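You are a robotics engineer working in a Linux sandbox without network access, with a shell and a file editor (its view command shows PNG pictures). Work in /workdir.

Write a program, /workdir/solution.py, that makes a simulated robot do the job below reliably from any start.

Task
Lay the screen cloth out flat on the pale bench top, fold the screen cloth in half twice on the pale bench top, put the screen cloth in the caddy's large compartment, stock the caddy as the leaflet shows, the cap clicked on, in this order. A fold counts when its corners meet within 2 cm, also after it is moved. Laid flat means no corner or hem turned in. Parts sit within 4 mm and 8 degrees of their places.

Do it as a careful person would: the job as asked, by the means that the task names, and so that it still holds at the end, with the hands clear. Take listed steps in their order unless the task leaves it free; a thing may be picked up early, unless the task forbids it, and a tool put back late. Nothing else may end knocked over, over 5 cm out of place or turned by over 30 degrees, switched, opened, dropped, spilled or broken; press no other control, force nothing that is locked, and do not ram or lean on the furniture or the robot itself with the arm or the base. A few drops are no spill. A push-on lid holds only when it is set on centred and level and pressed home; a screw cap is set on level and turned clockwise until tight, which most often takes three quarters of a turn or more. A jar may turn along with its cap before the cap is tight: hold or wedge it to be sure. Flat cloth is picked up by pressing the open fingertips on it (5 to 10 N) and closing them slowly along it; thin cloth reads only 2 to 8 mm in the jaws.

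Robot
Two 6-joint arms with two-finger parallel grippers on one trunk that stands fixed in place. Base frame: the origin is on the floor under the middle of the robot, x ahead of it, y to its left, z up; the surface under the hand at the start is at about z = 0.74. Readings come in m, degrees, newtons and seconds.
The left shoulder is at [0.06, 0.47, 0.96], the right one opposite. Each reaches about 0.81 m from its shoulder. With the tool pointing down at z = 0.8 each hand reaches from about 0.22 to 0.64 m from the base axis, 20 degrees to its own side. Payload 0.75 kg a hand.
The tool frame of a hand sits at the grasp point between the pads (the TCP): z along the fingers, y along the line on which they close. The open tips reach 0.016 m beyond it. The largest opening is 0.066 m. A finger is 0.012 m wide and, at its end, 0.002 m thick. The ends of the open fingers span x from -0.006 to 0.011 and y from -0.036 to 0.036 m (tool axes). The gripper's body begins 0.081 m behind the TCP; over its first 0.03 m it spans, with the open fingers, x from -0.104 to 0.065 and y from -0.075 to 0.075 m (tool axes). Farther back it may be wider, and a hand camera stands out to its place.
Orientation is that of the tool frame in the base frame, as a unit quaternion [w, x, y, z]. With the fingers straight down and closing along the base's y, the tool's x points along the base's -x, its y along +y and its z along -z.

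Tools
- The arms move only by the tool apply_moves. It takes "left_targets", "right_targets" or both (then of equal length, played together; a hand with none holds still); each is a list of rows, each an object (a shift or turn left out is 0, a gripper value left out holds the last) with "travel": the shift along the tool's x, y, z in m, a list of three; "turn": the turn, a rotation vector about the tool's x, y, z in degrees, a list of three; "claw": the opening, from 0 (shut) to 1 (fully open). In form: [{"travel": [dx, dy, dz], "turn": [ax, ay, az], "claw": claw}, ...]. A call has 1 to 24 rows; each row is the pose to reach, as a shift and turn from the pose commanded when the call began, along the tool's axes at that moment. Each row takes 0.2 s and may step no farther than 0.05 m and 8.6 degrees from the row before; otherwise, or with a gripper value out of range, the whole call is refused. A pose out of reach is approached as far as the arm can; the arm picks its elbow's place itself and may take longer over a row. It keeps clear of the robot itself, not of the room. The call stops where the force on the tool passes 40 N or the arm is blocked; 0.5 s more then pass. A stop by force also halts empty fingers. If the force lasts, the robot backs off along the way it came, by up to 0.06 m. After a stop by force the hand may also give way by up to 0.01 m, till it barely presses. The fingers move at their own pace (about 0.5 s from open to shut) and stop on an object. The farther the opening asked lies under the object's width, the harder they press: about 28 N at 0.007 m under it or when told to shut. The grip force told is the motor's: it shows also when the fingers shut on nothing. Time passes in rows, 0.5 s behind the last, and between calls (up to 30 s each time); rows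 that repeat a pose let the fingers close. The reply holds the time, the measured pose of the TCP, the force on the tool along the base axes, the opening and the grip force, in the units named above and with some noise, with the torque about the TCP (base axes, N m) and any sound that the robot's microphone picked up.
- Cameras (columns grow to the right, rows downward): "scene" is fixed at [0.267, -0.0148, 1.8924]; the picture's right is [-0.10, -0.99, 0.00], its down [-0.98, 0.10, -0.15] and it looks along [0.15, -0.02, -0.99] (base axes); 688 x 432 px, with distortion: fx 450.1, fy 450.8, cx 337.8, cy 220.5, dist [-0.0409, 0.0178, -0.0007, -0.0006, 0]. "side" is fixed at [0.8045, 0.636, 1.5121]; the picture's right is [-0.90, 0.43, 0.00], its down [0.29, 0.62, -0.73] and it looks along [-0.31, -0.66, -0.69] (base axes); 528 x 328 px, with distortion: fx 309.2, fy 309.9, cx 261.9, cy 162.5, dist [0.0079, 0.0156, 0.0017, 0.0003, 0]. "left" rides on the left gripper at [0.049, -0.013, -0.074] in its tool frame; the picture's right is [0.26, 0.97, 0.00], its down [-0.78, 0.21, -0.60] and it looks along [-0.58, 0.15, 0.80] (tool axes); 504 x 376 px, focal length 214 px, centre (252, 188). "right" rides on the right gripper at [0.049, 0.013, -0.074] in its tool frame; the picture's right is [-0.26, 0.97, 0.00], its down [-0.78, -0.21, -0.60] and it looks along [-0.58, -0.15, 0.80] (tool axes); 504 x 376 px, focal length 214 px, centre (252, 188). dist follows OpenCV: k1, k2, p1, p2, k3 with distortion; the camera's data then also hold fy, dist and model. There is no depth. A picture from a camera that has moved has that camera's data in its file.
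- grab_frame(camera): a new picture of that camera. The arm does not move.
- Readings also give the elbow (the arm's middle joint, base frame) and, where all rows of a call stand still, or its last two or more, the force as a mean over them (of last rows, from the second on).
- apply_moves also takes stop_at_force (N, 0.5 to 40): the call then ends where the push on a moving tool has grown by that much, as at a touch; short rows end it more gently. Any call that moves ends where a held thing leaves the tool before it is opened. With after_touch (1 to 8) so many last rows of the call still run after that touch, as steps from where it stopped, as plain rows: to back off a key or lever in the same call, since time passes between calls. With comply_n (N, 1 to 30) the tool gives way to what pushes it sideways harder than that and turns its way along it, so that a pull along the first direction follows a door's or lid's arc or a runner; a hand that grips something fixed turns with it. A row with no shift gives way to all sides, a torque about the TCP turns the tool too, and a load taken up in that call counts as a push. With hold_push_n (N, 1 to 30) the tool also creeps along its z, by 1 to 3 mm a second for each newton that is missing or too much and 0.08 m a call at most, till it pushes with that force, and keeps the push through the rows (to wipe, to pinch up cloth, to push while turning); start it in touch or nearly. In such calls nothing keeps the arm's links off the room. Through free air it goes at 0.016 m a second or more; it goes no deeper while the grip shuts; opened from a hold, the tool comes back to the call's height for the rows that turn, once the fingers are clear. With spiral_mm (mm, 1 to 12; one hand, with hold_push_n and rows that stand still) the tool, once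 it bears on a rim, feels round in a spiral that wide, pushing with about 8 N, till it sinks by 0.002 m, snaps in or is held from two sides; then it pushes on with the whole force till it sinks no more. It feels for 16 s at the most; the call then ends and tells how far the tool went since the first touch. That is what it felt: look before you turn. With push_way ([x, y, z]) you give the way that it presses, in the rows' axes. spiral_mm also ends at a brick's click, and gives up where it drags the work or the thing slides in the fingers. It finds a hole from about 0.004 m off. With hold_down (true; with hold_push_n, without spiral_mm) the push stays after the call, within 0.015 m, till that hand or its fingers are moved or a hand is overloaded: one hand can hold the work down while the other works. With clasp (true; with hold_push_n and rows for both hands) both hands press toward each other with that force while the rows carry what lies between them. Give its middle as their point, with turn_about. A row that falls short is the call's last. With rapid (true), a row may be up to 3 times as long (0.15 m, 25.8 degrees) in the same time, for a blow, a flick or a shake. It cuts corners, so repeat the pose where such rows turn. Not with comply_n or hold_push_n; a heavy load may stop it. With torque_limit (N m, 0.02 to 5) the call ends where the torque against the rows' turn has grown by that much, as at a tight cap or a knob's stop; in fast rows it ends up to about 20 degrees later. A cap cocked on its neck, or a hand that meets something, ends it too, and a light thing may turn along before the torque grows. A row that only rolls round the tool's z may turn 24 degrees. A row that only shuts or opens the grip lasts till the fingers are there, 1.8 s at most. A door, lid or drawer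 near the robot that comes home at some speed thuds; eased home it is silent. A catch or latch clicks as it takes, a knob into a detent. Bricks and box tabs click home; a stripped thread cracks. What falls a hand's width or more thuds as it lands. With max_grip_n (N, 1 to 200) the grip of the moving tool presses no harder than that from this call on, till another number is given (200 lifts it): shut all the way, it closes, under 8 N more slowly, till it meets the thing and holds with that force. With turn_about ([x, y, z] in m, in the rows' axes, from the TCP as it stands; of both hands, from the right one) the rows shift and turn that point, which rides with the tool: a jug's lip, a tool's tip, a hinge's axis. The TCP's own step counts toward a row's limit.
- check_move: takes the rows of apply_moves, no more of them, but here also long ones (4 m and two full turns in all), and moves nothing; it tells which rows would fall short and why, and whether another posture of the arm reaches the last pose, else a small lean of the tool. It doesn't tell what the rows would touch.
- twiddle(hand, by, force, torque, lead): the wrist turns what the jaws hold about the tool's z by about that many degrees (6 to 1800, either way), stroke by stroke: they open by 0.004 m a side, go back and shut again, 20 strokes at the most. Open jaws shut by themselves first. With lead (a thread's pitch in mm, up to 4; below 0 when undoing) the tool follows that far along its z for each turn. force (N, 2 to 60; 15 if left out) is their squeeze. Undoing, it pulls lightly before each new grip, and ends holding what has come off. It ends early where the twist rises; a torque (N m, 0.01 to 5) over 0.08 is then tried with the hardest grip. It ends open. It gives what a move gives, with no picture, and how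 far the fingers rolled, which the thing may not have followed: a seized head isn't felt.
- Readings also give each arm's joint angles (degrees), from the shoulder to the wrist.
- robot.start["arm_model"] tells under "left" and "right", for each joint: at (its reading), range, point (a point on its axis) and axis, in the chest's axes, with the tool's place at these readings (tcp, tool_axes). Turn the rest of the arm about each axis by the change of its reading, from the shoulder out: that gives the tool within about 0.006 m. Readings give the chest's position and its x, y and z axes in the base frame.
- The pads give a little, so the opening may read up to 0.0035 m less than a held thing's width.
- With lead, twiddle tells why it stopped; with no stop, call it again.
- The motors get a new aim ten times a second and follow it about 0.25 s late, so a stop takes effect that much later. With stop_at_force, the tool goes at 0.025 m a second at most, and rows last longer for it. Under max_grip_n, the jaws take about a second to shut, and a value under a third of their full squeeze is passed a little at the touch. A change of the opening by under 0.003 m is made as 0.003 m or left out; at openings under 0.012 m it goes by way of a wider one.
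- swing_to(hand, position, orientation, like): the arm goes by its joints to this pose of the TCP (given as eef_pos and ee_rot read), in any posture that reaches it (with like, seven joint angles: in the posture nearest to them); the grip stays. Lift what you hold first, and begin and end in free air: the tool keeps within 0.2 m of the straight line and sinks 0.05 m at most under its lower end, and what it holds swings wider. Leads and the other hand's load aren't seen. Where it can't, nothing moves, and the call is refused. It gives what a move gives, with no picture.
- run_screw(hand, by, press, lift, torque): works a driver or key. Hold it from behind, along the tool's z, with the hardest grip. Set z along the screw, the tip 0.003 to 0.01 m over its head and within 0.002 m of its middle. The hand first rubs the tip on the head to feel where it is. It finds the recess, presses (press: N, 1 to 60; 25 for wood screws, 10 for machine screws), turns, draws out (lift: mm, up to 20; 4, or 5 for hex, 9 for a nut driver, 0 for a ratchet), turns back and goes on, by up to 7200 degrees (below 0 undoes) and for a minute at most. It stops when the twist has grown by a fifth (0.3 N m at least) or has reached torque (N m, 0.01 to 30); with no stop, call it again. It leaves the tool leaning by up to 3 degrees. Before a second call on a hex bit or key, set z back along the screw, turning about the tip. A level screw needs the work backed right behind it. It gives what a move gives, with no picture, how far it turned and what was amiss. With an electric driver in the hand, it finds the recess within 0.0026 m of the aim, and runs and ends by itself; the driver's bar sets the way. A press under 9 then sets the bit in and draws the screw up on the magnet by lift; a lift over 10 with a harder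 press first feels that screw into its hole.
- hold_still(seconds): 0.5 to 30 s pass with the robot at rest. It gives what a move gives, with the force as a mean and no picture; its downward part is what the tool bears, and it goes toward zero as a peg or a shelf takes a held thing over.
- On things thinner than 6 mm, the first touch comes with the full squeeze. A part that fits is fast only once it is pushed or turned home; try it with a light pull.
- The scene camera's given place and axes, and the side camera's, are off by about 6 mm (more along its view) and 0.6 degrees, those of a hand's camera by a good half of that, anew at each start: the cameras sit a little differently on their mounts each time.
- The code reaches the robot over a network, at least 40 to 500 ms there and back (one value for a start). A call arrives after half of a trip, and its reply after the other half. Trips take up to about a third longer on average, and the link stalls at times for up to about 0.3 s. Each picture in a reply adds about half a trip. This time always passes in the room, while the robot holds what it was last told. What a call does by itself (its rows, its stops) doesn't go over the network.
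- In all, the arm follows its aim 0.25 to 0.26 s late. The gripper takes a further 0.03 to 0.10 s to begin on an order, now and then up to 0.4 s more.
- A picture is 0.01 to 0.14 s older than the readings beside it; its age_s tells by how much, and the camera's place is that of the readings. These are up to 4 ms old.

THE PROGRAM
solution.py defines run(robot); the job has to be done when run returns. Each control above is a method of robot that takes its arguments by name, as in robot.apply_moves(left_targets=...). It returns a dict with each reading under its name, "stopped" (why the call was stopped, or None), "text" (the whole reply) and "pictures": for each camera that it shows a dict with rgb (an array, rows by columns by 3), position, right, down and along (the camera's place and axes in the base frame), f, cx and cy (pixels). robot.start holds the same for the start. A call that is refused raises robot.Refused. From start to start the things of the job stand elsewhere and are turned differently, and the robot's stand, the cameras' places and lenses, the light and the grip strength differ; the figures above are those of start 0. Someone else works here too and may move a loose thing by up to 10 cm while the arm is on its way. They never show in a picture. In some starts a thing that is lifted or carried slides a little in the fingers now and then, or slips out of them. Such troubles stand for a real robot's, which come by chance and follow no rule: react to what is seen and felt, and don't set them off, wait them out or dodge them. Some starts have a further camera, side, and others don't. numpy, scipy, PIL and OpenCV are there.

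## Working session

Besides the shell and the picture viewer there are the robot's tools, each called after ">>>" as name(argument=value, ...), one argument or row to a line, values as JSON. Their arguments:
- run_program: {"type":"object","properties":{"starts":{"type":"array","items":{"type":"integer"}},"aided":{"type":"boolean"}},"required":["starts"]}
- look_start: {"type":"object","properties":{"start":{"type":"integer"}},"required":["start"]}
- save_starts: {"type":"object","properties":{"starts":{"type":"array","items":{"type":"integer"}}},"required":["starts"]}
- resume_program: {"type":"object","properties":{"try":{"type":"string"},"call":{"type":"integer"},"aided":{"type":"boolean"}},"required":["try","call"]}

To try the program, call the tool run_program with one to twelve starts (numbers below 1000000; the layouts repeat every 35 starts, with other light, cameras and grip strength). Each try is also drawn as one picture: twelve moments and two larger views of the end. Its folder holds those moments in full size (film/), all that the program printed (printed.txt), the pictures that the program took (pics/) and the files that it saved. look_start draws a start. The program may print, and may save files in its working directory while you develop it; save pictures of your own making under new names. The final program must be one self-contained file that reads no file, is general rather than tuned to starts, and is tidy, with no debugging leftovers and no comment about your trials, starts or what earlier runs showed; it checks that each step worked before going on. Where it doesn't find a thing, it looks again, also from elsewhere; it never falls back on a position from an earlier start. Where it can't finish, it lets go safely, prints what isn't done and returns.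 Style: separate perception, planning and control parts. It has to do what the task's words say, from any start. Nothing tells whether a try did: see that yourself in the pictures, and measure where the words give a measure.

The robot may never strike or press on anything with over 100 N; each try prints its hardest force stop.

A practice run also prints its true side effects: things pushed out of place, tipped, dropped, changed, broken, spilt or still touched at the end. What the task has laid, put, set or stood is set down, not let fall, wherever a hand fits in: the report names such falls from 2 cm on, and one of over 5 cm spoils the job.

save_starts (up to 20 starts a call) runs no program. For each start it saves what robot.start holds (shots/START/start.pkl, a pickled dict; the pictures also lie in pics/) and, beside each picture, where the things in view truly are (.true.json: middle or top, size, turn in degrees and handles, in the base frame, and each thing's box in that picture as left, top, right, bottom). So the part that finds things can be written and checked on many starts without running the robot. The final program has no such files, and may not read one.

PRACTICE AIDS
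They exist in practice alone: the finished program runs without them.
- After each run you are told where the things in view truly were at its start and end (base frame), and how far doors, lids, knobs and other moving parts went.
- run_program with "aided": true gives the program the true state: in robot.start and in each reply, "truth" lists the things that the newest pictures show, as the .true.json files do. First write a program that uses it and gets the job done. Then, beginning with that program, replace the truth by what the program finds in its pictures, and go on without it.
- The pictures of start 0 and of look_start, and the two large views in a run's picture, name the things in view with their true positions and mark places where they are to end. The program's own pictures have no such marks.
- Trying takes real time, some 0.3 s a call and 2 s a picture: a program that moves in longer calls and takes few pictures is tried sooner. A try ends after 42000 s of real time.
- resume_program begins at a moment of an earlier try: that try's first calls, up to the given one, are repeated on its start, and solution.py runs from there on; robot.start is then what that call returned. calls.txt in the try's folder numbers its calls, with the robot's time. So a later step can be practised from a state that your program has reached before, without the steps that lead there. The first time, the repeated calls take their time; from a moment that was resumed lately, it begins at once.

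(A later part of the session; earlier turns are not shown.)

```bash
cd /workdir/dev; grep -n "def drawn_back" -A6 ../src/*.py; cat ../src/62_part_jobs.py; cat > a67.py <<'E'
from a23 import *
g={'left':Pinch(np.array([.5795,.1189]),7,26,0.035),'right':Pinch(np.array([.4257,.0182]),-113,-6,0.035)}
P={s:g[s].above(0.035) for s in SIDES}
print(arms_apart({s:g[s].above(0) for s in SIDES}),arms_apart({s:g[s].hovering(ERR[s]) for s in SIDES}))
for t in np.linspace(0,1,9):
    d=drawn_back(P['left']); p=Pose(P['left'].place+t*(d.place-P['left'].place),d.axes); print('L',t,arms_apart({'left':p,'right':P['right']}))
for t in np.linspace(0,1,9):
    d=drawn_back(P['right']); p=Pose(P['right'].place+t*(d.place-P['right'].place),d.axes); print('R',t,arms_apart({'right':p,'left':drawn_back(P['left'])}))
E
python3 a67.py; grep -h "blocked\|passed its limit" ../runs/10[3-8]_start*/log.txt | cut -c1-130
```

```text
../src/32_plan_parts.py:30:def drawn_back(pose, z=SAFE_Z - 0.012):
../src/32_plan_parts.py-31-    """The pose from which the hand comes in along its fingers, with its tips above all that stands near."""
../src/32_plan_parts.py-32-    shift = pose.axes[:, 2] * max(z - pose.tip[2], 0.04) / min(pose.axes[2, 2], -0.5)
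../src/32_plan_parts.py-33-    return pose.shifted(np.minimum(shift, [0.02, 1, 1]))
../src/32_plan_parts.py-34-
../src/32_plan_parts.py-35-
../src/32_plan_parts.py-36-def grasp_cost(errors, pose, opening, solids, cloth):


# ======================================================================================
# The job: clearing room and stocking the caddy
# ======================================================================================

STOCKING_ORDER = (BOTTLE, CAP, BRUSH, TUBE, BULB)
SEARCH_POSES = [("left", 5, 0.33), ("left", 5, 0.5), ("left", 35, 0.5), ("left", 45, 0.34),
                ("right", 55, 0.4), ("right", 35, 0.5), ("right", 5, 0.42), ("right", -15, 0.3)]


def survey(rig, bench):
    """Look at the whole bench with the arms out of the way."""
    rig.stow(*SIDES)
    bench.update(rig.look("scene", 2))


def hand_views(rig, z=0.97):
    """Pictures of the bench from the hands' cameras, one at a time."""
    for side, azimuth, reach in SEARCH_POSES:
        rig.fetch(side, polar_pose(side, azimuth, reach, z), FULL_OPENING)
        yield rig.look(side)


def find_bench(rig, scene):
    """The bench with the caddy and the tray on it; what the scene camera does not show, the hands' cameras look for."""
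    bench, views = Bench(scene), hand_views(rig, 1.05)
    while not (bench.caddy and bench.tray):
        view = next(views, None)
        if view is None:
            raise Trouble("the caddy and the tray cannot both be found")
        bench.update_boxes(view, only_missing=True)
        survey(rig, bench)
    return bench


def search(rig, bench, part):
    """If it is not known where a part is, look for it from above and then with the hands' cameras."""
    if part not in bench.loose:
        survey(rig, bench)
    return part in bench.loose or any(bench.update_from_hand(view, part) for view in hand_views(rig))


def locate(rig, bench, part):
    if not search(rig, bench, part):
        raise Trouble(f"the {part.name} cannot be found")
    return bench.loose[part]


def handle(rig, bench, part, plan, finish):
    """Take a part and finish with it as told. After a mishap, stand it somewhere if it is still held."""
    handler = Handler(rig, bench, part, plan)
    try:
        handler.take()
        finish(handler)
        return True
    except Mishap as mishap:
        log('MISHAP', mishap)  #D
        bench.failed[part].append(plan)
        rescue(handler)
        return False


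def rescue(handler):
    """Stand a held part on a free spot close by; failing that, lower it where it is."""
    errors, part = handler.arm.errors, handler.part
    with suppress(Mishap):
        if handler.held and handler.view:
            here = handler.held.carried(handler.grip, handler.arm.goal).foot
            handler.go_to(handler.arm.goal.shifted(UP * max(OVER_CADDY_Z - here[2], 0.035 * (part is CAP))))
            for spot in free_spots(handler.bench, part, [], lambda spots: length(spots - here[:2])):
                for _, yaw in grasps(errors, spot, handler.plan.lean, narrow_opening(part), handler.bench.solids()):
                    handler.plan = replace(handler.plan, put_yaw=yaw)
                    if can_turn(errors, handler.arm.goal, handler.pose_for(at_height(spot.foot, CARRY_Z))):
                        return handler.set_down(spot.foot)
    with suppress(Mishap):
        if handler.held:
            log('rescue lowers')  #D
            handler.lower(handler.arm.pose.tip[2] - BENCH_Z)
    handler.let_go()


def shift_part(rig, bench, part, keep_out, cost):
    """Bring a part to the cheapest free spot that a hand can reach; False if there is no way."""
    plan = plan_shift(rig.errors, bench, locate(rig, bench, part), keep_out, cost)
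    if plan:
        handle(rig, bench, part, plan, Handler.stand_up if plan.goal.standing else Handler.lay_down)
    return plan is not None


def make_way(rig, bench, part, keep_out):
    """Move the nearest neighbour of a part that no hand can get at."""
    here = bench.loose[part].middle[:2]
    apart = {other: length(sighting.middle[:2] - here) for other, sighting in bench.loose.items() if other is not part}
    return any(shift_part(rig, bench, other, keep_out + [Solid(here, 0, radius=0.17)], lambda spots: length(spots - here))
               for other in sorted(apart, key=lambda other: (other is BRUSH, apart[other])) if apart[other] < 0.16)


def clear_room(rig, bench):
    """Stand the parts aside that are in the way of the work on the cloth. One that the cloth covers has to wait."""
    left_out, patience = [], {part: len(plans) + 2 for part, plans in bench.failed.items()}
    for _ in range(12):
        survey(rig, bench)
        in_way = [part for part in bench.in_the_way() if part not in left_out and len(bench.failed[part]) < patience[part]]
        if not in_way:
            break
        part = max(in_way, key=lambda part: bench.loose[part].middle[1])
        here, keep_out = bench.loose[part].middle[:2], [bench.work_area(0.09)]
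        no_nearer = [Solid(here - [0, 1], 0, half=(1, 1.05))]
        if not (shift_part(rig, bench, part, keep_out, lambda spots: length(spots - here) - spots[:, 1])
                or shift_part(rig, bench, part, no_nearer, lambda spots: length(spots - SHOULDER["left"][:2]))):
            left_out.append(part)


def stock_part(rig, bench, part):
    """Put one part in its place, by way of the middle of the bench if the right hand cannot reach it."""
    relay = lambda spots: length(spots - [bench.corner[0] + 0.14, -0.06])
    for _ in range(12):
        survey(rig, bench)
        sighting, rig.heard = locate(rig, bench, part), ""
        plan = sighting.standing and plan_transfer(rig.errors["right"], bench, sighting, [bench.seat(part)], bench.failed[part])
        if plan and plan.cost < 8:
            if handle(rig, bench, part, plan, Handler.put_on_bottle if part is CAP else Handler.seat):
                seen = bench.in_seat(rig.look("right"), part)
                if seen:
                    if part is CAP:
                        click_cap(rig, seen)
                    return bench.seated.append(part)
        elif not shift_part(rig, bench, part, [], relay) and not make_way(rig, bench, part, []):
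            raise Trouble(f"no hand can get at the {part.name}")
    raise Trouble(f"the {part.name} could not be put in its place")


def click_cap(rig, cap):
    if "snap" not in rig.heard and not any(press_cap(rig, cap.at(CAP.height)) for _ in range(3)):
        raise Trouble("the cap does not click on")


def still_seated(rig, bench, part):
    """Look at a part in the caddy from above, from up to three sides."""
    place = bench.seat(part).foot[:2]
    for turn in (0, -35, 35):
        yaw = heading(place - SHOULDER["right"][:2]) + turn
        pose = reaching(rig.arms["right"].errors, at_height(place - 0.01 * direction(yaw), SAFE_Z), yaw)
        if pose:
            rig.fetch("right", pose, FULL_OPENING)
            if bench.in_seat(rig.look("right"), part):
                return True
    return False


def stock_caddy(rig, bench):
    """Put all the parts in their places, then see that they are all still there."""
    for _ in range(3):
        for part in STOCKING_ORDER:
            if part not in bench.seated:
                stock_part(rig, bench, part)
                log('STOCKED', part.name)  #D
        for part in STOCKING_ORDER[::-1]:
            under_cap = part is BOTTLE and CAP in bench.seated
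            if not under_cap and not still_seated(rig, bench, part):
                bench.seated.remove(part)
        if len(bench.seated) == len(STOCKING_ORDER):
            return
    raise Trouble("the parts do not stay in their places")
0.023745589291669717 0.031393552945830225
L 0.0 0.02374558929166973
L 0.125 0.017491693483029733
L 0.25 0.01446680383987015
L 0.375 0.013778468508776311
L 0.5 0.013557016846045
L 0.625 0.016117449322281787
L 0.75 0.013383749659081845
L 0.875 0.010506927055258297
L 1.0 0.009034397382237193
R 0.0 0.009034397382237193
R 0.125 0.006965455132379325
R 0.25 0.005853258296790093
R 0.375 0.006725147358283168
R 0.5 0.0036789714886106065
R 0.625 -0.007765920427570107
R 0.75 -0.016343835744812688
R 0.875 -0.02003572409560633
R 1.0 -0.019325774512177443
[75 t148] NOTE apply_moves stopped in row 2 (left hand): the force on the tool passed its limit at 63 N (the readings are from aft
[122 t245] NOTE apply_moves stopped in row 5 (left hand): the force on the tool passed its limit at 40 N (the readings are from af
[145 t303] NOTE apply_moves stopped in row 8 (left hand): the arm was blocked (hand on the other arm); the commanded pose is now t
[294 t664] NOTE apply_moves stopped in row 8 (left hand): the arm was blocked (hand on the other arm); the commanded pose is now t
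```

```bash
cd /workdir; diff src_ctx21/34_plan_folds.py src/34_plan_folds.py; diff src_ctx21/51_cloth_skills.py src/51_cloth_skills.py; diff src_ctx21/50_control.py src/50_control.py; diff src_ctx21/63_cloth_jobs.py src/63_cloth_jobs.py; grep -h "F2 plan" -A6 runs/10[34]_start*/log.txt | grep "pinched" | cut -c1-200
```

```text
10a11
> FOLD_OFFSET = 0.0015                          # of the grips from the middle: the half that comes to lie below falls short
79c80,81
<         spots = [Spot(end + 0.014 * way, heading(along), 0, 0.04) for end, way in zip(ends, (along, -along))]
---
>         line = ends + FOLD_OFFSET * direction(heading(along) + 90)
>         spots = [Spot(end + 0.014 * way, heading(along), 0, 0.04) for end, way in zip(line, (along, -along))]
98c100
<         first = Pinch(fold + 0.015 * inward + 0.0012 * direction(yaw + 90), yaw, tilt, 0.046)
---
>         first = Pinch(fold + 0.015 * inward + FOLD_OFFSET * direction(yaw + 90), yaw, tilt, 0.046)
138a141,145
> 
> 
> def open_corner(bench):
>     """Where the four corners of the twice folded cloth meet."""
>     return bench.cloth.corner_towards(direction(heading(bench.fold_faces) + 135))[0]
8a9
> BUNCHED = 0.0062                  # more than this, and the layers do not lie side by side
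19,20c20,21
< def close_slowly(rig, grips):
<     """Shut the fingers over rows that all but stand still, so that they move at the rows' pace."""
---
> def close_slowly(rig, grips, undo=False):
>     """Shut the fingers, or open them again, over rows that all but stand still, so that they move at the rows' pace."""
23c24
<              {side: np.linspace(grip.opening, 0, rows + 1)[1:] for side, grip in grips.items()})
---
>              {side: np.linspace(grip.opening, 0, rows + 1)[::-1 if undo else 1][1:] for side, grip in grips.items()})
45,47c46,47
< def lift_off(rig, sides, height=0.035, opening=None):
<     rig.glide({side: rig.arms[side].goal.shifted(UP * (height + rig.arms[side].held_up)) for side in sides}, 0.1,
<               opening and {side: opening for side in sides})
---
> def lift_off(rig, sides, height=0.035):
>     rig.glide({side: rig.arms[side].goal.shifted(UP * (height + rig.arms[side].held_up)) for side in sides}, 0.1)
60,61c60,61
< def pinch(rig, grips, lift=0.035):
<     """Press the open fingertips on the cloth, close them slowly, and lift a little.
---
> def pinch(rig, grips, lift=0.035, least=CLOTH_HELD, most=FULL_OPENING):
>     """Press the open fingertips on the cloth, close them slowly, and lift a little, if they have caught the right amount.
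69c69
<         arm.misses = arm.misses + 1 if arm.width < CLOTH_HELD else 0
---
>         arm.misses = 0 if least <= arm.width <= most else arm.misses + 1
71c71,72
<         lift_off(rig, grips, lift, LET_GO)
---
>         close_slowly(rig, grips, undo=True)
>         lift_off(rig, grips)
83a85,90
>     if rig.arms[side].width > BUNCHED + 0.001:
>         log('REGRIP', rig.arms[side].width)  #D
>         close_slowly(rig, {side: grip}, undo=True)
>         film(rig, "ridge", [side])  #D
>         rig.move(side, grip.above(0.007), speed=0.08)
>         close_slowly(rig, {side: grip})
7a8
> PATIENCE = 13000                              # seconds after which the cloth is not spread out again
85,86c86,87
<     seen = corner_rise((bench.scene, view := rig.look(side)), corner, yaw)
<     rise_hook(rig, bench, view, corner, yaw, seen)  #D
---
>     view = rig.look(side)
>     rise_hook(rig, bench, view, corner, yaw, corner_rise((bench.scene, view), corner, yaw))  #D
88c89
<     return seen
---
>     return corner_rise((bench.scene, view), corner, yaw)
107c108,109
<             if not (pointed and rise > FLAT_RISE + 0.0015 * strokes or lack > 0.0175 and not strokes) or not stroke_corner(rig, bench, corner):
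---
>             stands = rise > FLAT_RISE + 0.0015 * strokes + 0.003 * (not pointed)
>             if not (stands or lack > 0.0175 and not strokes) or not stroke_corner(rig, bench, corner):
121c123
<         if bench.cloth.share > 0.9 and not lies_clear(bench) and (slide := plan_slide(rig.errors, bench)):
---
>         if bench.cloth.share > 0.9 and not lies_clear(bench, 0.002) and (slide := plan_slide(rig.errors, bench)):
127,128c129,130
< def lies_clear(bench):
<     return room_at(bench, bench.cloth.points).min() > 0.001
---
> def lies_clear(bench, margin=-0.002):
>     return room_at(bench, bench.cloth.points).min() > margin
144a147,151
> def recover(rig, bench):
>     put_down_anyhow(rig, bench)
>     look_at_cloth(rig, bench)
> 
> 
149c156
<     mishaps: int = 0
---
>     mishaps: int = 0            # in a row; after four of them one hand tries it alone for a while
160a168,172
>     def note_mishap(self, arms):
>         self.mishaps = self.mishaps % 6 + 1
>         if self.mishaps > 1:
>             self.last_held = np.vstack([self.last_held, *(arm.pose.tip[:2] for arm in [arm for arm in arms if arm.misses] or arms)])
> 
174,175c186,187
<     held, turn_over = progress.last_held, progress.near_misses == 2
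<     if grips := plan_deep_hold(rig.errors, bench, held, progress.mishaps):
---
>     held, tries, turn_over = progress.last_held, progress.mishaps, progress.near_misses == 2
>     if tries < 4 and (grips := plan_deep_hold(rig.errors, bench, held, tries)):
181c193
<     if grips := plan_two_hands(rig.errors, bench, held, 0.007 * (max(progress.stalls - 2, 0) % 4)):
---
>     if tries < 4 and (grips := plan_two_hands(rig.errors, bench, held, 0.007 * (max(progress.stalls - 2, 0) % 4) + 0.005 * tries)):
183c195
<     elif plan := plan_one_hand(rig.errors, bench, held, progress.mishaps):
---
>     elif plan := plan_one_hand(rig.errors, bench, held, tries):
195c207
< def lay_flat(rig, bench, attempts=45):
---
> def lay_flat(rig, bench):
200c212
<     for _ in range(attempts):
---
>     while rig.reply["t"] < PATIENCE:
207,213c219,221
<             progress.mishaps += 1
<             if progress.mishaps > 2:
<                 progress.last_held = np.array([arm.pose.tip[:2] for arm in rig.arms.values()])
<             put_down_anyhow(rig, bench)
<             look_at_cloth(rig, bench)
<     if not lies_flat(bench.cloth, CURL):
<         raise Trouble("the cloth could not be laid out flat")
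---
>             progress.note_mishap(rig.arms.values())
>             recover(rig, bench)
>     raise Trouble("the work on the cloth takes too long")
[313 t703] pinched {'left': ([386.2, -25.3], -35, 30, 0.0037, [5.1, -6.4, 2.6], 10, 0)}
[843 t1984] pinched {'left': ([384.0, -24.9], -35, 30, 0.0034, [3.6, -5.7, 2.9], 7, 0)}
[725 t1618] pinched {'left': ([377.0, -6.0], -35, 30, 0.0046, [4.3, -3.7, 0.2], 10, 0)}
[485 t1116] pinched {'left': ([383.1, -2.1], -36, 30, 0.0019, [5.2, -5.5, 0.4], 8, 0)}
[793 t1897] pinched {'left': ([381.7, -4.9], -33, 30, 0.0065, [6.3, -3.9, 0.9], 9, 0)}
[379 t818] pinched {'left': ([390.0, -30.0], -34, 30, 0.0042, [5.7, -5.3, 0.6], 6, 0)}
[651 t1447] pinched {'left': ([396.4, -44.7], -26, 30, 0.0053, [6.2, -4.3, 1.4], 6, 0)}
[1086 t2444] pinched {'left': ([393.2, -36.6], -35, 30, 0.0032, [6.4, -4.6, 1.0], 8, 0)}
[369 t853] pinched {'left': ([411.9, -52.5], -26, 30, 0.0034, [5.3, -4.6, 0.4], 7, 0)}
[960 t2335] pinched {'left': ([411.7, -53.4], -26, 30, 0.0047, [6.5, -3.1, 0.5], 6, 0)}
[273 t634] pinched {'left': ([384.8, -6.2], -34, 30, 0.0054, [4.8, -6.2, 0.3], 8, 0)}
[630 t1529] pinched {'left': ([380.1, -1.8], -34, 30, 0.0048, [4.8, -3.9, -0.4], 6, 0)}
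[263 t566] pinched {'left': ([378.9, -0.6], -34, 30, 0.0022, [5.0, -6.7, 3.3], 4, 0)}
[529 t1166] pinched {'left': ([373.3, -1.5], -34, 30, 0.0053, [4.4, -5.1, 2.8], 5, 0)}
[1115 t2512] pinched {'left': ([374.6, -4.8], -35, 30, 0.0077, [4.9, -5.8, 3.0], 5, 0)}
[556 t1352] pinched {'left': ([394.0, -19.8], -34, 30, 0.0045, [6.0, -6.1, 1.3], 7, 0)}
[493 t1100] pinched {'left': ([377.6, 1.7], -34, 30, 0.0067, [6.8, -4.9, 1.8], 10, 0)}
[442 t1001] pinched {'left': ([382.7, -7.6], -34, 30, 0.0033, [4.4, -5.5, 2.4], 7, 0)}
[235 t587] pinched {'left': ([394.9, -24.2], -26, 30, 0.0032, [5.5, -4.2, 1.3], 7, 0)}
[281 t642] pinched {'left': ([380.5, -1.5], -33, 30, 0.0048, [4.0, -5.5, 1.2], 5, 0)}
[602 t1442] pinched {'left': ([378.8, -0.2], -33, 30, 0.0035, [3.6, -5.2, 1.0], 7, 0)}
[935 t2269] pinched {'left': ([386.7, -8.3], -35, 30, 0.0068, [2.8, -6.5, 1.3], 6, 0)}
[429 t931] pinched {'left': ([373.8, -3.3], -34, 30, 0.0031, [5.0, -4.5, 1.4], 8, 0)}
[742 t1672] pinched {'left': ([380.1, 0.3], -35, 30, 0.0046, [5.0, -4.9, 1.8], 5, 0)}
[238 t502] pinched {'left': ([405.9, -49.6], -25, 30, 0.0042, [3.1, -6.2, 1.7], 4, 0)}
[741 t1657] pinched {'left': ([412.0, -52.1], -25, 30, 0.0029, [4.6, -5.2, 1.8], 7, 0)}
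[384 t848] pinched {'left': ([379.0, -28.7], -34, 30, 0.0035, [6.2, -5.2, 1.1], 8, 0)}
[878 t1984] pinched {'left': ([386.5, -36.0], -34, 30, 0.0048, [4.2, -3.8, 1.0], 5, 0)}
[286 t627] pinched {'left': ([382.4, -41.1], -26, 30, 0.0021, [5.0, -6.1, 1.4], 7, 0)}
[531 t1186] pinched {'left': ([387.3, -43.5], -25, 30, 0.0043, [3.8, -8.4, 1.4], 6, 0)}
[554 t1163] pinched {'left': ([379.9, -3.0], -33, 30, 0.0032, [4.6, -4.1, 0.9], 5, 0)}
[275 t614] pinched {'left': ([384.2, 0.6], -32, 30, 0.0024, [7.4, -3.2, 0.7], 6, 0)}
[531 t1207] pinched {'left': ([379.4, 0.2], -36, 30, 0.0034, [5.2, -7.1, 0.5], 8, 0)}
[841 t1907] pinched {'left': ([381.1, 0.4], -35, 30, 0.002, [6.2, -5.0, 0.8], 3, 0)}
[1085 t2455] pinched {'left': ([381.6, 2.4], -34, 30, 0.0054, [5.8, -5.2, 0.9], 6, 0)}
[536 t1247] pinched {'left': ([396.5, -14.9], -34, 30, 0.0039, [4.1, -4.9, 0.6], 8, 0)}
[1001 t2396] pinched {'left': ([396.0, -9.4], -33, 30, 0.0051, [3.9, -4.0, 0.9], 6, 0)}
[342 t723] pinched {'left': ([389.0, -23.7], -34, 30, 0.0038, [5.1, -6.1, 2.1], 7, 0)}
[1145 t2492] pinched {'left': ([388.8, -23.7], -34, 30, 0.0057, [4.5, -5.4, 2.3], 7, 0)}
[442 t962] pinched {'left': ([379.8, -5.0], -33, 30, 0.0022, [3.5, -4.7, 2.6], 10, 0)}
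```

```bash
cd /workdir/dev; cat ed.py; grep -n "def shrink" -A4 ../src/20_percept_base.py; grep -n "corner_rise\|peek(" ../src/*.py dbg.py; cat > e1.py <<'E'
from ed import sub
sub('src/22_cloth_view.py',('''def corner_rise(views, corner, way):
    """How far a corner stands above the bench: the more aslant of two views shows it jutting out farther towards a heading.
    Also whether it stands up with its tip; one that curls under looks blunt."""
''','''@dataclass
class Curl:
    """How a corner of the cloth lies. One that is tucked under is neither pointed nor shaded."""
    rise: float = 0.0           # above the bench
    pointed: bool = False       # it stands up with its tip
    shaded: bool = False        # its tip leans back over the cloth


def see_curl(views, corner, way):
    """The more aslant of two views shows a corner that stands up as jutting out farther towards a heading."""
'''),('''    return 0.003 + (juts[1] - juts[0]) / (slants[1] - slants[0]), beside.max() < juts[1] - 0.011
''','''    light = sample(tints(views[1])[..., 2], views[1].project(places))[shrink(cloths[1], 1.5) & (np.hypot(along, across) < 0.042)]
    return Curl(0.003 + (juts[1] - juts[0]) / (slants[1] - slants[0]), beside.max() < juts[1] - 0.011, np.median(light) - light.min() > SHADOW)
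'''),('''CURL, TUCK = 0.004, 0.02          # the leeway for a corner that curls, and for one that is turned in
''','''CURL, TUCK = 0.004, 0.02          # the leeway for a corner that curls, and for one that is turned in
SHADOW = 0.3                      # the logarithm of how much darker the cloth is under a corner that is turned over
'''))
E
python3 e1.py; python3 build.py; cat > a68.py <<'E'
from a66 import *
import inspect
src=inspect.getsource(see_curl).replace('np.median(light) - light.min() > SHADOW','np.median(light) - light.min()'); exec(src)
R=[]
for run in sys.argv[1:]:
    for f in sorted(glob.glob('/workdir/runs/%s_start*/p[0-9]*.pkl'%run)):
        d=pickle.load(open(f,'rb')); o=Outline(d['outline']); lack=-o.depth(d['corner'])[0]
        if o.share<0.8 or 'screen cloth' not in d['truth'] or 'sview' not in d: continue
        C=np.array(d['truth']['screen cloth']['own_corners']); c=C[length(C[:,:2]-d['corner']).argmin()]; way=heading(d['out'])
        s=see_curl((mk(d['sview']),mk(d['view'])),d['corner'],way); loc=(c[:2]-d['corner'])@rot_z(way)[:2,:2]
        if lack>0.0085 or s.shaded>0.25: R.append((s.shaded,'%-22s dark %.2f rise %3.0f %s | z %2.0f in %4.0f across %4.0f lack %.0f'%(f[14:-4],s.shaded,1000*s.rise,'P' if s.pointed else '-',1000*c[2]-740,-1000*loc[0],1000*loc[1],1000*lack)))
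for r in sorted(R): print(r[1])
E
python3 a68.py 103 104 108
```

```text
def sub(p,*pairs):
    p='/workdir/'+p; s=open(p).read()
    for a,b in pairs:
        assert s.count(a)==1,(p,a,s.count(a)); s=s.replace(a,b)
    open(p,'w').write(s)
def cut(p,a,b,new):
    p='/workdir/'+p; s=open(p).read(); i=s.index(a); j=s.index(b,i) if b else len(s); open(p,'w').write(s[:i]+new+s[j:])

def rep(p,a,b): sub('src/'+p,(a,b))
20:def shrink(mask, radius):
21-    return cv2.erode(mask.astype(np.uint8), disc(radius)) > 0
22-
23-
24-def blobs(mask, smallest=1):
../src/22_cloth_view.py:185:def corner_rise(views, corner, way):
../src/33_plan_cloth.py:202:def plan_peek(errors, bench, corner):
../src/63_cloth_jobs.py:78:def peek(rig, bench, corner):
../src/63_cloth_jobs.py:80:    if not (plan := plan_peek(rig.errors, bench, corner)):
../src/63_cloth_jobs.py:87:    rise_hook(rig, bench, view, corner, yaw, corner_rise((bench.scene, view), corner, yaw))  #D
../src/63_cloth_jobs.py:89:    return corner_rise((bench.scene, view), corner, yaw)
../src/63_cloth_jobs.py:107:            rise, pointed = peek(rig, bench, corner)
../src/64_fold_jobs.py:43:        if not corners_meet(bench, 0.001) or peek(rig, bench, open_corner(bench))[0] < FOLDED_RISE + 0.001 * strokes:
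103_start93/p461       dark 0.05 rise  -7 - | z  1 in    0 across   -5 lack 9
104_start124/p574      dark 0.05 rise   6 - | z  1 in   12 across   -3 lack 11
104_start75/p596       dark 0.06 rise   7 P | z  6 in    1 across   -3 lack 9
108_start142/p563      dark 0.06 rise  10 - | z  1 in   42 across  -10 lack 21
108_start148/p341      dark 0.06 rise   5 - | z  3 in   44 across    7 lack 26
104_start127/p475      dark 0.07 rise   7 P | z  1 in    1 across    9 lack 9
104_start122/p577      dark 0.07 rise  -2 - | z  1 in    6 across   -2 lack 9
104_start130/p381      dark 0.08 rise   7 - | z  1 in   18 across    8 lack 19
108_start75/p360       dark 0.08 rise   7 - | z  1 in   34 across  -10 lack 19
104_start108/p520      dark 0.08 rise   3 - | z  1 in   22 across   -2 lack 13
108_start148/p496      dark 0.09 rise  12 - | z 10 in   19 across   -2 lack 17
104_start122/p391      dark 0.09 rise   3 - | z  1 in   20 across    2 lack 11
104_start124/p714      dark 0.09 rise  -6 - | z  5 in   11 across   -4 lack 9
104_start125/p1084     dark 0.09 rise   1 - | z  1 in   22 across   -5 lack 11
108_start148/p471      dark 0.09 rise   6 - | z  3 in   31 across    3 lack 13
104_start108/p853      dark 0.09 rise  10 P | z  1 in   11 across    3 lack 13
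108_start147/p613      dark 0.09 rise   6 - | z  1 in   15 across    4 lack 17
108_start75/p599       dark 0.09 rise   5 - | z  1 in   31 across   -9 lack 17
104_start131/p945      dark 0.09 rise   2 - | z  1 in    8 across    1 lack 12
108_start146/p449      dark 0.10 rise   7 - | z  1 in   24 across   -2 lack 14
108_start140/p811      dark 0.10 rise  13 - | z  1 in   39 across   -2 lack 11
108_start141/p505      dark 0.10 rise   5 - | z  2 in   34 across    3 lack 18
104_start108/p869      dark 0.11 rise  11 P | z  1 in   10 across    4 lack 13
108_start141/p522      dark 0.11 rise  10 - | z  5 in   30 across    5 lack 23
108_start75/p1067      dark 0.11 rise   6 - | z  1 in   30 across  -11 lack 16
108_start149/p903      dark 0.11 rise   9 P | z  1 in    3 across   -5 lack 9
108_start75/p786       dark 0.11 rise   8 - | z  2 in   29 across  -14 lack 15
108_start147/p685      dark 0.12 rise   9 P | z  7 in    9 across    2 lack 9
104_start108/p829      dark 0.12 rise   4 - | z  1 in   21 across   -5 lack 11
108_start147/p700      dark 0.12 rise   4 - | z  2 in   13 across    4 lack 15
108_start131/p333      dark 0.12 rise  13 - | z  1 in   33 across   -8 lack 17
108_start141/p1002     dark 0.12 rise  -1 - | z  1 in   19 across    0 lack 14
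108_start149/p373      dark 0.12 rise   3 - | z  1 in   20 across    2 lack 13
108_start140/p829      dark 0.13 rise  12 - | z  1 in   41 across   14 lack 23
108_start147/p709      dark 0.13 rise  15 P | z  1 in    4 across    5 lack 10
108_start148/p667      dark 0.13 rise   8 - | z  1 in    7 across    1 lack 10
104_start125/p632      dark 0.14 rise   5 - | z  5 in    9 across   -1 lack 13
108_start131/p1047     dark 0.14 rise   3 - | z  1 in   19 across    9 lack 13
108_start150/p728      dark 0.14 rise   9 - | z  2 in    5 across   -3 lack 11
104_start108/p559      dark 0.14 rise   7 - | z  1 in   11 across    8 lack 16
108_start148/p878      dark 0.14 rise   2 - | z  1 in   19 across    1 lack 15
104_start75/p335       dark 0.15 rise   9 P | z  8 in    3 across   -6 lack 10
104_start130/p366      dark 0.15 rise   4 - | z  1 in   17 across    7 lack 16
108_start149/p923      dark 0.15 rise  -6 - | z  1 in   21 across    5 lack 9
108_start147/p726      dark 0.15 rise   7 - | z  1 in    1 across    4 lack 11
108_start131/p348      dark 0.16 rise  11 - | z  1 in   33 across  -10 lack 18
108_start142/p548      dark 0.17 rise   6 - | z  1 in   40 across   -6 lack 19
108_start75/p374       dark 0.18 rise  13 - | z  1 in   34 across   -8 lack 20
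108_start149/p466      dark 0.18 rise   2 - | z  1 in   15 across  -10 lack 11
104_start125/p1138     dark 0.21 rise   6 - | z  7 in    6 across    1 lack 11
104_start75/p713       dark 0.24 rise  11 - | z  4 in    4 across   -8 lack 12
104_start75/p818       dark 0.25 rise  10 - | z  4 in    2 across   -8 lack 11
108_start148/p951      dark 0.25 rise   6 - | z  6 in  -10 across   12 lack 0
108_start148/p956      dark 0.25 rise   7 - | z  1 in    6 across   -0 lack 9
104_start131/p234      dark 0.26 rise  12 P | z 12 in    8 across   -3 lack 7
108_start131/p1051     dark 0.27 rise  16 P | z 16 in    8 across   -3 lack 8
104_start132/p498      dark 0.27 rise  10 - | z  8 in    3 across    1 lack 7
108_start148/p772      dark 0.27 rise   3 - | z  1 in   -4 across   34 lack 1
108_start131/p274      dark 0.29 rise  11 P | z 11 in    6 across   -0 lack 6
104_start125/p768      dark 0.29 rise   1 P | z  2 in   -3 across   -1 lack 5
104_start131/p799      dark 0.29 rise  14 - | z 12 in    5 across   -8 lack 8
108_start142/p715      dark 0.29 rise  -0 - | z  1 in    5 across   11 lack 7
108_start150/p554      dark 0.29 rise   8 P | z  5 in    1 across    1 lack 4
104_start138/p300      dark 0.30 rise   7 P | z  6 in  -10 across    1 lack -4
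108_start140/p305      dark 0.30 rise   6 P | z  6 in   -5 across    6 lack 2
104_start130/p227      dark 0.31 rise  10 P | z  8 in    2 across   -6 lack -0
104_start127/p498      dark 0.34 rise   1 - | z  1 in    6 across    5 lack 7
108_start150/p290      dark 0.34 rise  11 P | z 12 in  -10 across   11 lack -4
108_start149/p1002     dark 0.35 rise  16 P | z 16 in    8 across    3 lack 10
104_start138/p285      dark 0.35 rise  13 P | z 11 in   -7 across    2 lack -0
108_start143/p714      dark 0.37 rise  19 P | z 19 in    9 across    3 lack 10
104_start130/p255      dark 0.38 rise  19 P | z 13 in   -0 across  -14 lack 2
108_start149/p1006     dark 0.41 rise  11 P | z 11 in    4 across   -3 lack 7
104_start122/p676      dark 0.41 rise  19 P | z 20 in   12 across    5 lack 15
108_start109/p491      dark 0.42 rise  11 P | z  1 in   -2 across    6 lack 2
108_start150/p642      dark 0.42 rise   9 - | z 10 in   13 across    1 lack 11
104_start75/p827       dark 0.42 rise   7 - | z 10 in    8 across   -5 lack 4
108_start141/p528      dark 0.43 rise  13 P | z 11 in   -4 across   14 lack 3
108_start150/p550      dark 0.44 rise  10 - | z  8 in    9 across   -3 lack 15
104_start124/p699      dark 0.44 rise  10 P | z 11 in   14 across   -5 lack 7
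104_start138/p270      dark 0.44 rise  16 P | z 15 in   -7 across   -1 lack 0
108_start142/p264      dark 0.44 rise   5 - | z 10 in    5 across   -1 lack 8
104_start75/p722       dark 0.45 rise   8 - | z 10 in    9 across   -5 lack 4
108_start147/p822      dark 0.46 rise  13 P | z 10 in    5 across    2 lack 10
108_start150/p945      dark 0.46 rise  12 P | z 15 in    8 across   10 lack 8
108_start131/p307      dark 0.48 rise  16 P | z 13 in    2 across    2 lack 5
108_start148/p365      dark 0.49 rise  11 - | z 12 in   18 across   -5 lack 14
104_start75/p928       dark 0.50 rise  11 P | z 10 in   13 across   -6 lack 9
104_start131/p1035     dark 0.50 rise  20 P | z 17 in   12 across    4 lack 15
108_start148/p481      dark 0.51 rise  12 - | z 13 in   18 across   -5 lack 13
104_start75/p385       dark 0.51 rise   9 - | z  5 in   43 across    6 lack 24
104_start138/p1111     dark 0.51 rise   8 - | z  8 in    9 across   -5 lack 4
104_start132/p394      dark 0.55 rise   7 P | z  8 in   -9 across   10 lack -4
108_start149/p785      dark 0.56 rise  17 P | z 17 in   11 across    3 lack 12
108_start149/p789      dark 0.58 rise  11 P | z 11 in   -0 across   -6 lack 3
104_start127/p493      dark 0.59 rise   1 - | z  4 in   -4 across    3 lack 1
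104_start109/p812      dark 0.59 rise  21 - | z 24 in   25 across  -11 lack 16
108_start149/p577      dark 0.60 rise   8 P | z 12 in   12 across    3 lack 7
108_start148/p355      dark 0.60 rise   8 - | z  6 in   32 across   26 lack 10
108_start148/p888      dark 0.60 rise  11 - | z 12 in   16 across   -4 lack 11
108_start150/p535      dark 0.63 rise  13 - | z 12 in    6 across   -5 lack 12
104_start132/p379      dark 0.63 rise  11 P | z 12 in   -6 across   12 lack -1
104_start130/p512      dark 0.63 rise  13 - | z 17 in   21 across    4 lack 19
108_start149/p1030     dark 0.66 rise   3 - | z 11 in   28 across    6 lack 16
104_start108/p669      dark 0.67 rise   8 P | z 11 in   20 across    2 lack 15
108_start149/p803      dark 0.68 rise  10 P | z 11 in    9 across    2 lack 10
108_start147/p521      dark 0.68 rise   9 - | z 13 in   17 across   -8 lack 9
108_start150/p922      dark 0.68 rise  10 - | z  9 in    8 across   -1 lack 14
104_start122/p534      dark 0.69 rise  11 - | z 15 in   21 across   -2 lack 15
108_start148/p947      dark 0.69 rise   6 - | z 11 in   21 across    1 lack 12
108_start146/p666      dark 0.70 rise  10 - | z 14 in   18 across    7 lack 13
104_start130/p241      dark 0.71 rise  13 P | z  9 in    3 across   -4 lack 2
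108_start148/p616      dark 0.74 rise  10 - | z 10 in   40 across   -2 lack 21
108_start75/p497       dark 0.74 rise  11 - | z 15 in   20 across    2 lack 16
104_start127/p479      dark 0.75 rise  12 P | z 10 in    1 across    0 lack 6
108_start131/p427      dark 0.76 rise  17 P | z 19 in   23 across   -2 lack 19
108_start149/p553      dark 0.79 rise  10 P | z 12 in    7 across  -10 lack 5
108_start149/p828      dark 0.79 rise  10 - | z 17 in   33 across    3 lack 20
108_start75/p871       dark 0.80 rise   9 - | z 11 in   18 across    2 lack 14
108_start141/p903      dark 0.80 rise   9 - | z 11 in   29 across   -7 lack 15
108_start149/p813      dark 0.81 rise   8 - | z 16 in   35 across   11 lack 19
108_start75/p694       dark 0.82 rise   9 - | z 10 in   21 across    1 lack 17
108_start149/p567      dark 0.83 rise  10 - | z 12 in    3 across   -5 lack 2
108_start75/p971       dark 0.85 rise   9 - | z 11 in   18 across    4 lack 14
108_start150/p266      dark 0.93 rise  21 P | z 20 in    9 across    2 lack 13
108_start143/p407      dark 0.96 rise   6 - | z  4 in   -1 across   -2 lack 1
108_start143/p393      dark 0.99 rise  16 P | z  9 in    0 across   -3 lack 1
```

```bash
cd /workdir/dev; grep -n "MIRROR\b.*=\|^SIDES" ../src/*.py | head -3; cat > e2.py <<'E'
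from ed import sub
sub('src/63_cloth_jobs.py',('''    """How far a corner stands up, and whether with its tip."""
''','''    """See how a corner lies, from close by."""
'''),("        return 0.0, False\n","        return Curl()\n"),
("corner_rise((bench.scene, view), corner, yaw))  #D","see_curl((bench.scene, view), corner, yaw))  #D"),
("return corner_rise(","return see_curl("),
('''def stroke_corner(rig, bench, corner):
    if plan := plan_stroke(rig.errors, bench, corner):
        stroke(rig, *plan)
        log('DID k', mm(corner))  #D
''','''def stroke_corner(rig, bench, corner, strokes, gently=False):
    if plan := plan_stroke(rig.errors, bench, corner, STROKE_INSETS[strokes], 0.019 if gently else 0.012):
        stroke(rig, *plan)
        log('DID k', mm(corner), plan[0], round(plan[1].yaw), plan[1].tilt, strokes, gently)  #D
'''),
('''    """Stroke the corners that stand up or may lie turned over. One that curls under would only be made worse."""
''','''    """Stroke the corners that stand up or lie turned over. One that is tucked under would only be made worse."""
'''),
('''        for strokes in range(3):
            corner, lack''','''        for strokes in range(len(STROKE_INSETS)):
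            corner, lack'''),
('''            rise, pointed = peek(rig, bench, corner)
            stands = rise > FLAT_RISE + 0.0015 * strokes + 0.003 * (not pointed)
            if not (stands or lack > 0.0175 and not strokes) or not stroke_corner(rig, bench, corner):
''','''            curl = peek(rig, bench, corner)
            stands = curl.rise > FLAT_RISE + 0.0015 * strokes and (curl.shaded or curl.pointed and lack < 0.0085)
            turned = curl.shaded and lack > 0.004 + 0.0015 * strokes
            if not (stands or turned) or not stroke_corner(rig, bench, corner, strokes, max(curl.rise, lack) < 0.014 and not strokes):
'''),
("    if tries < 4 and (grips := plan_deep_hold(","    if tries < 4 and bench.cloth.share > 0.55 and (grips := plan_deep_hold("))
sub('src/33_plan_cloth.py',('''def plan_stroke(errors, bench, corner):
    """How to take the curl out of a corner. One finger pins the cloth; the other sweeps out over the corner, comes down
    on its tip, and arches it the other way and back. Give the hand, its first grip, and its poses and openings; or None."""
''','''def plan_stroke(errors, bench, corner, inset, arch):
    """How to take the curl out of a corner. One finger pins the cloth; the other sweeps out over the corner, comes down
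    just inside its tip, and bends it into so narrow an arch and back. Give the hand, its first grip, its poses and openings; or None."""
'''),("corner - (width + 0.006) * outward","corner - (width + inset) * outward"),("(width, 0.012, 0.012, width)","(width, arch, arch, width)"),
("heading(outward) + 90, 15, width), solids):","heading(outward) + 90, 30, width), solids):"),
('''def plan_stroke(''','''def plan_stroke(''' ),
('''def pinning(grip,''','''def plan_fold_pull(errors, bench):
    """How to pull the doubled cloth taut along its fold; None if it is taut or there is no way."""
    ways = heading(bench.fold_faces) + np.array([-45, 45])
    ends = np.array([bench.cloth.corner_towards(direction(way))[0] for way in ways])
    lack = CLOTH_SIDE - length(ends[1] - ends[0])
    return plan_draw(errors, bench, [(0, ends, -direction(ways), unit(ends - ends[::-1]) * (lack / 2 + 0.008))] if lack > 0.008 else [])


def pinning(grip,'''),
('''HEM_GAP =''','''STROKE_INSETS = (0.006, 0.009, 0.003, 0.006)  # how far inside a corner's tip the finger comes down, stroke by stroke
HEM_GAP ='''))
sub('src/51_cloth_skills.py',('''def bear_down(rig, sides, depth):
    """Press on the bench by aiming about so far below where it holds the fingertips up; less far where the arm is stiffer."""
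    give = {side: np.clip((length((rig.arms[side].goal.tip - SHOULDER[side])[:2]) / 0.58) ** 2, 0.55, 1.15) for side in sides}
''','''def bear_down(rig, sides, depth, steady=False):
    """Press on the bench by aiming about so far below where it holds the fingertips up; less far where the arm is stiffer.
    They then tend to slide away from the shoulder; to keep them steady, the aim also comes nearer."""
    reach = {side: (rig.arms[side].goal.tip - SHOULDER[side]) * [1, 1, 0] for side in sides}
    give = {side: np.clip((length(way) / 0.58) ** 2, 0.55, 1.15) for side, way in reach.items()}
    down = {side: -UP - steady * np.clip((length(way) - 0.3) / 0.38, 0, 0.8) * unit(way) for side, way in reach.items()}
'''),("goal.shifted(-UP * lack * share)","goal.shifted(down[side] * lack * share)"),
('''    rig.play({side: [rig.arms[side].goal.shifted(UP * 0.0002 * (row % 2)) for row in range(rows + 3)] for side in grips},
             {side: np.linspace(grip.opening, 0, rows + 1)[::-1 if undo else 1][1:] for side, grip in grips.items()})
''','''    if rig.play({side: [rig.arms[side].goal.shifted(UP * 0.0002 * (row % 2)) for row in range(rows + 3)] for side in grips},
                {side: np.linspace(grip.opening, 0, rows + 1)[::-1 if undo else 1][1:] for side, grip in grips.items()})["stopped"]:
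        raise Mishap("the fingers were stopped")
'''),
("def pinch(rig, grips, lift=0.035, least=CLOTH_HELD, most=FULL_OPENING):","def pinch(rig, grips, lift=0.035, least=CLOTH_HELD, most=FULL_OPENING, steady=False):"),
("any(rig.arms[side].misses for side in grips))","any(rig.arms[side].misses for side in grips), steady)"),
("bear_down(rig, [side], 0.007)","bear_down(rig, [side], 0.007, steady=True)"),
('''def take_ridge(''','''def draw_ridge(rig, side, first, drawn, choosy):
    """Pinch both layers of the doubled cloth by its fold and draw them, so that a ridge rises behind the fingers."""
    least, most = (FOUR_LAYERS + 0.0003, BUNCHED) if choosy else (CLOTH_HELD, FULL_OPENING)
    pinch(rig, {side: first}, RIDGE_LIFT, least, most, steady=True)
    if rig.arms[side].width < least:
        rig.move(side, first.above(0.003), speed=0.06)
        release(rig, [side])
        raise Mishap("a layer has slipped out of the fingers")
    rig.move(side, drawn.above(RIDGE_LIFT), speed=0.06)


def take_ridge('''))
sub('src/64_fold_jobs.py',('''def fold_again(rig, bench):
    first, grips, paths, way = needed(plan_second_fold(rig.errors, bench))
    pinch(rig, {"left": first}, RIDGE_LIFT, *((FOUR_LAYERS + 0.0002, BUNCHED) if rig.arms["left"].misses < 2 else ()))
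    rig.move("left", grips["left"].above(RIDGE_LIFT), speed=0.06)
    take_ridge''','''def straighten_fold(rig, bench):
    """Pull out the ridge that a pinch has left in the doubled cloth."""
    for _ in range(2):
        if abs(bench.cloth.share - 0.5) < 0.06 and (pull := plan_fold_pull(rig.errors, bench)):
            draw_along(rig, *pull[1:])
            log('DID fp')  #D
            look_at_cloth(rig, bench)
    if not lies_folded(bench.cloth, 1, 0.001):
        raise Mishap("the first fold has been upset")


def raise_ridge(rig, bench, tries=4):
    """Have the left hand hold a ridge along the line of the second fold; give the plan for the rest of that fold."""
    first, grips, paths, way = needed(plan_second_fold(rig.errors, bench))
    try:
        draw_ridge(rig, "left", first, grips["left"], choosy=tries > 1)
        return grips, paths, way
    except Mishap as mishap:
        log('MISHAP', mishap)  #D
        if tries == 1:
            raise
    recover(rig, bench)
    straighten_fold(rig, bench)
    return raise_ridge(rig, bench, tries - 1)


def fold_again(rig, bench):
    grips, paths, way = raise_ridge(rig, bench)
    take_ridge'''),("open_corner(bench))[0] <","open_corner(bench)).rise <"),("stroke_corner(rig, bench, open_corner(bench))","stroke_corner(rig, bench, open_corner(bench), strokes)"))
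sub('src/34_plan_folds.py',('''    yaw, solids = heading(inward), bench.solids()
''','''    yaw, solids = heading(inward) + RIDGE_SKEW, bench.solids()
'''),("first.place - draw * inward","first.place - draw * direction(yaw)"),("drawn + RIDGE_SPAN * inward","drawn + RIDGE_SPAN * direction(yaw)"),
('''RIDGE_SPAN = 0.115 ''','''RIDGE_SKEW = 2.5                              # degrees by which it is drawn aslant: the ridge tends to stray to the right
RIDGE_SPAN = 0.115 '''))
sub('src/32_plan_parts.py',('''def grasp_cost(''','''def backed_off(poses, side):
    """The same for one of two hands, farther from the other one if they would come too close."""
    away = unit((2 * poses[side].place - poses["left"].place - poses["right"].place) * [1, 1, 0])
    options = [drawn_back(poses[side]).shifted(way * away) for way in np.arange(0, 0.09, 0.02)]
    return max(options, key=lambda pose: min(arms_apart({**poses, side: pose}), 0.018))


def grasp_cost('''))
sub('src/50_control.py',('''        paths = transit({side: arm.goal for side, arm in self.arms.items()}, goals, speed)
        if paths is None:
            for side in SIDES:
                self.play({side: around(side, self.arms[side].goal, stowed(side), speed)})
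            paths = transit({side: arm.goal for side, arm in self.arms.items()}, goals, speed)
''','''        paths = transit(self.goals, goals, speed)
        if paths is None:
            for side, path in ways_home(self.goals, speed):
                self.play({side: path})
            paths = transit(self.goals, goals, speed)
'''),('''    def swing(self''','''    @property
    def goals(self):
        return {side: arm.goal for side, arm in self.arms.items()}

    def swing(self'''),
('''SAFE_Z - 0.018:
            self.move(side, drawn_back(arm.goal))''','''SAFE_Z - 0.018:
            self.move(side, backed_off(self.goals, side))'''),('''SAFE_Z - 0.018:
                self.move(side, drawn_back(arm.goal))''','''SAFE_Z - 0.018:
                self.move(side, backed_off(self.goals, side))'''))
sub('src/30_plan_base.py',('''        if paths_apart(option) > 0.015:
            return {side: option[side] for side in goals}
    return None
''','''        if paths_apart(option) > np.clip(arms_apart(starts) - 0.002, 0.004, 0.015):
            return {side: option[side] for side in goals}
    return None


def ways_home(starts, speed):
    """Each hand with its path to where it is stowed; first the one that passes the other with more room."""
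    ways = [(side, around(side, starts[side], stowed(side), speed)) for side in SIDES]
    return sorted(ways, key=lambda way: -paths_apart({**{side: [starts[side]] for side in SIDES}, way[0]: way[1]}))
'''))
sub('dev/dbg.py',("mm(seen[0])","mm(seen.rise)"),("'pointed',seen[1],","'pointed','%s%s'%('P' if seen.pointed else 'b','S' if seen.shaded else 'l'),"))
E
python3 e2.py; grep -n "^def direction" -A5 ../src/10_geometry.py; python3 build.py; python3 und.py; cat dry.py | head -50
```

```text
../src/00_head.py:20:SIDES = ("left", "right")
../src/10_geometry.py:8:MIRROR = {"left": -1.0, "right": 1.0}
58:def direction(angle):
59-    return np.array([np.cos(np.radians(angle)), np.sin(np.radians(angle))])
60-
61-
62-def wrap(angle, period=360.0):
63-    return (angle + period / 2) % period - period / 2
undefined ['log', 'film', 'clog', 'rise_hook', 'csnap', 'mid_hook', 'begin', 'shot', 'mm', 'keep', 'checkpoint', 'true_part', 'SNAPS', 'stage_hook', 'T0', 'RIG', 'lee', 'traceback', 'time']
unused ['run']
attrs never read set()
# kinematic stand-in for catching bugs: imports /workdir/solution.py
import sys,os,importlib.util,numpy as np
os.makedirs('/tmp/dry',exist_ok=True); os.chdir('/tmp/dry'); open('log.txt','w').close()
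sp=importlib.util.spec_from_file_location('S','/workdir/solution.py'); S=importlib.util.module_from_spec(sp); sys.modules['S']=S; sp.loader.exec_module(S)
class Fake:
    class Refused(Exception): pass
    def __init__(s):
        s.p={k:S.stowed(k) for k in S.SIDES}; s.w={k:0.066 for k in S.SIDES}; s.t=0; s.C=[[0.28,0.03,0.741],[0.574,0.03,0.741],[0.574,-0.264,0.741],[0.28,-0.264,0.741]]; s.start=s.r()
    def r(s):
        d=dict(t=s.t,stopped=None,text='',truth=[dict(name='screen cloth',own_corners=s.C,top_z=0.75,lies_open=1)])
        for k in S.SIDES:
            p=S.forward(k,S.RIG[0].arms[k].aim) if S.RIG[0] and S.RIG[0].robot._r is s else s.p[k]
            d.update({k+'_eef_pos':p.place.tolist(),k+'_ee_rot':S.quaternion(p.axes),k+'_gripper_width':max(s.w[k],0.0032),k+'_contact_force':[0,0,0]})
        return d
    def apply_moves(s,**kw):
        for k in S.SIDES:
            rows=kw.get(k+'_targets')
            if rows:
                assert len(rows)<=24; n=len(rows)
                for r in rows: s.w[k]=r.get('claw',s.w[k]/0.066)*0.066
        s.t+=0.2*n+0.9; return s.r()
    def swing_to(s,**kw): s.t+=1.5; return s.r()
    def hold_still(s,seconds): s.t+=seconds; return s.r()
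    def grab_frame(s,camera):
        p=S.stowed('left'); a=p.axes@S.CAMERA_AXES['left']
        return {**s.r(),'pictures':{camera:dict(rgb=np.zeros((376,504,3),np.uint8),position=p.place,right=a[:,0],down=a[:,1],along=a[:,2],f=214,cx=252,cy=188)}}
def bench_at(dx=0,dy=0):
    b=S.Bench.__new__(S.Bench); b.corner=np.array([0.25+dx,0.48+dy]); b.tray=S.replace(S.TRAY,middle=np.array([0.33+dx,0.18+dy])); b.caddy=S.replace(S.CADDY,middle=np.array([0.5+dx,-0.435+dy])); b.cloth=None
    b.loose={S.BRUSH:S.resting(S.BRUSH,b.tray.middle,0.744)}; b.seated=[]; b.berth=0.045; b.failed={p:[] for p in S.PARTS}; b.fold_faces=None; return b
def rect(m,way,l,w): return S.Outline(np.array(m)+np.array([[l/2,w/2],[-l/2,w/2],[-l/2,-w/2],[l/2,-w/2]])@S.rot_z(way)[:2,:2].T)
_cf=S.Arm.command_for
def cf(a,pose):
    r=S.reach_left(a.errors,pose)
    if not r>=0: S.log('OUT OF REACH',a.side,S.mm(pose.tip),r)
    return _cf(a,pose)
S.Arm.command_for=cf
S.bear_down=lambda *a:None
def make():
    S.RIG[0]=None; rig=S.begin(Fake()); rig.scene_pose=S.stowed('left')
    for a in rig.arms.values(): a.in_step=True
    return rig
```

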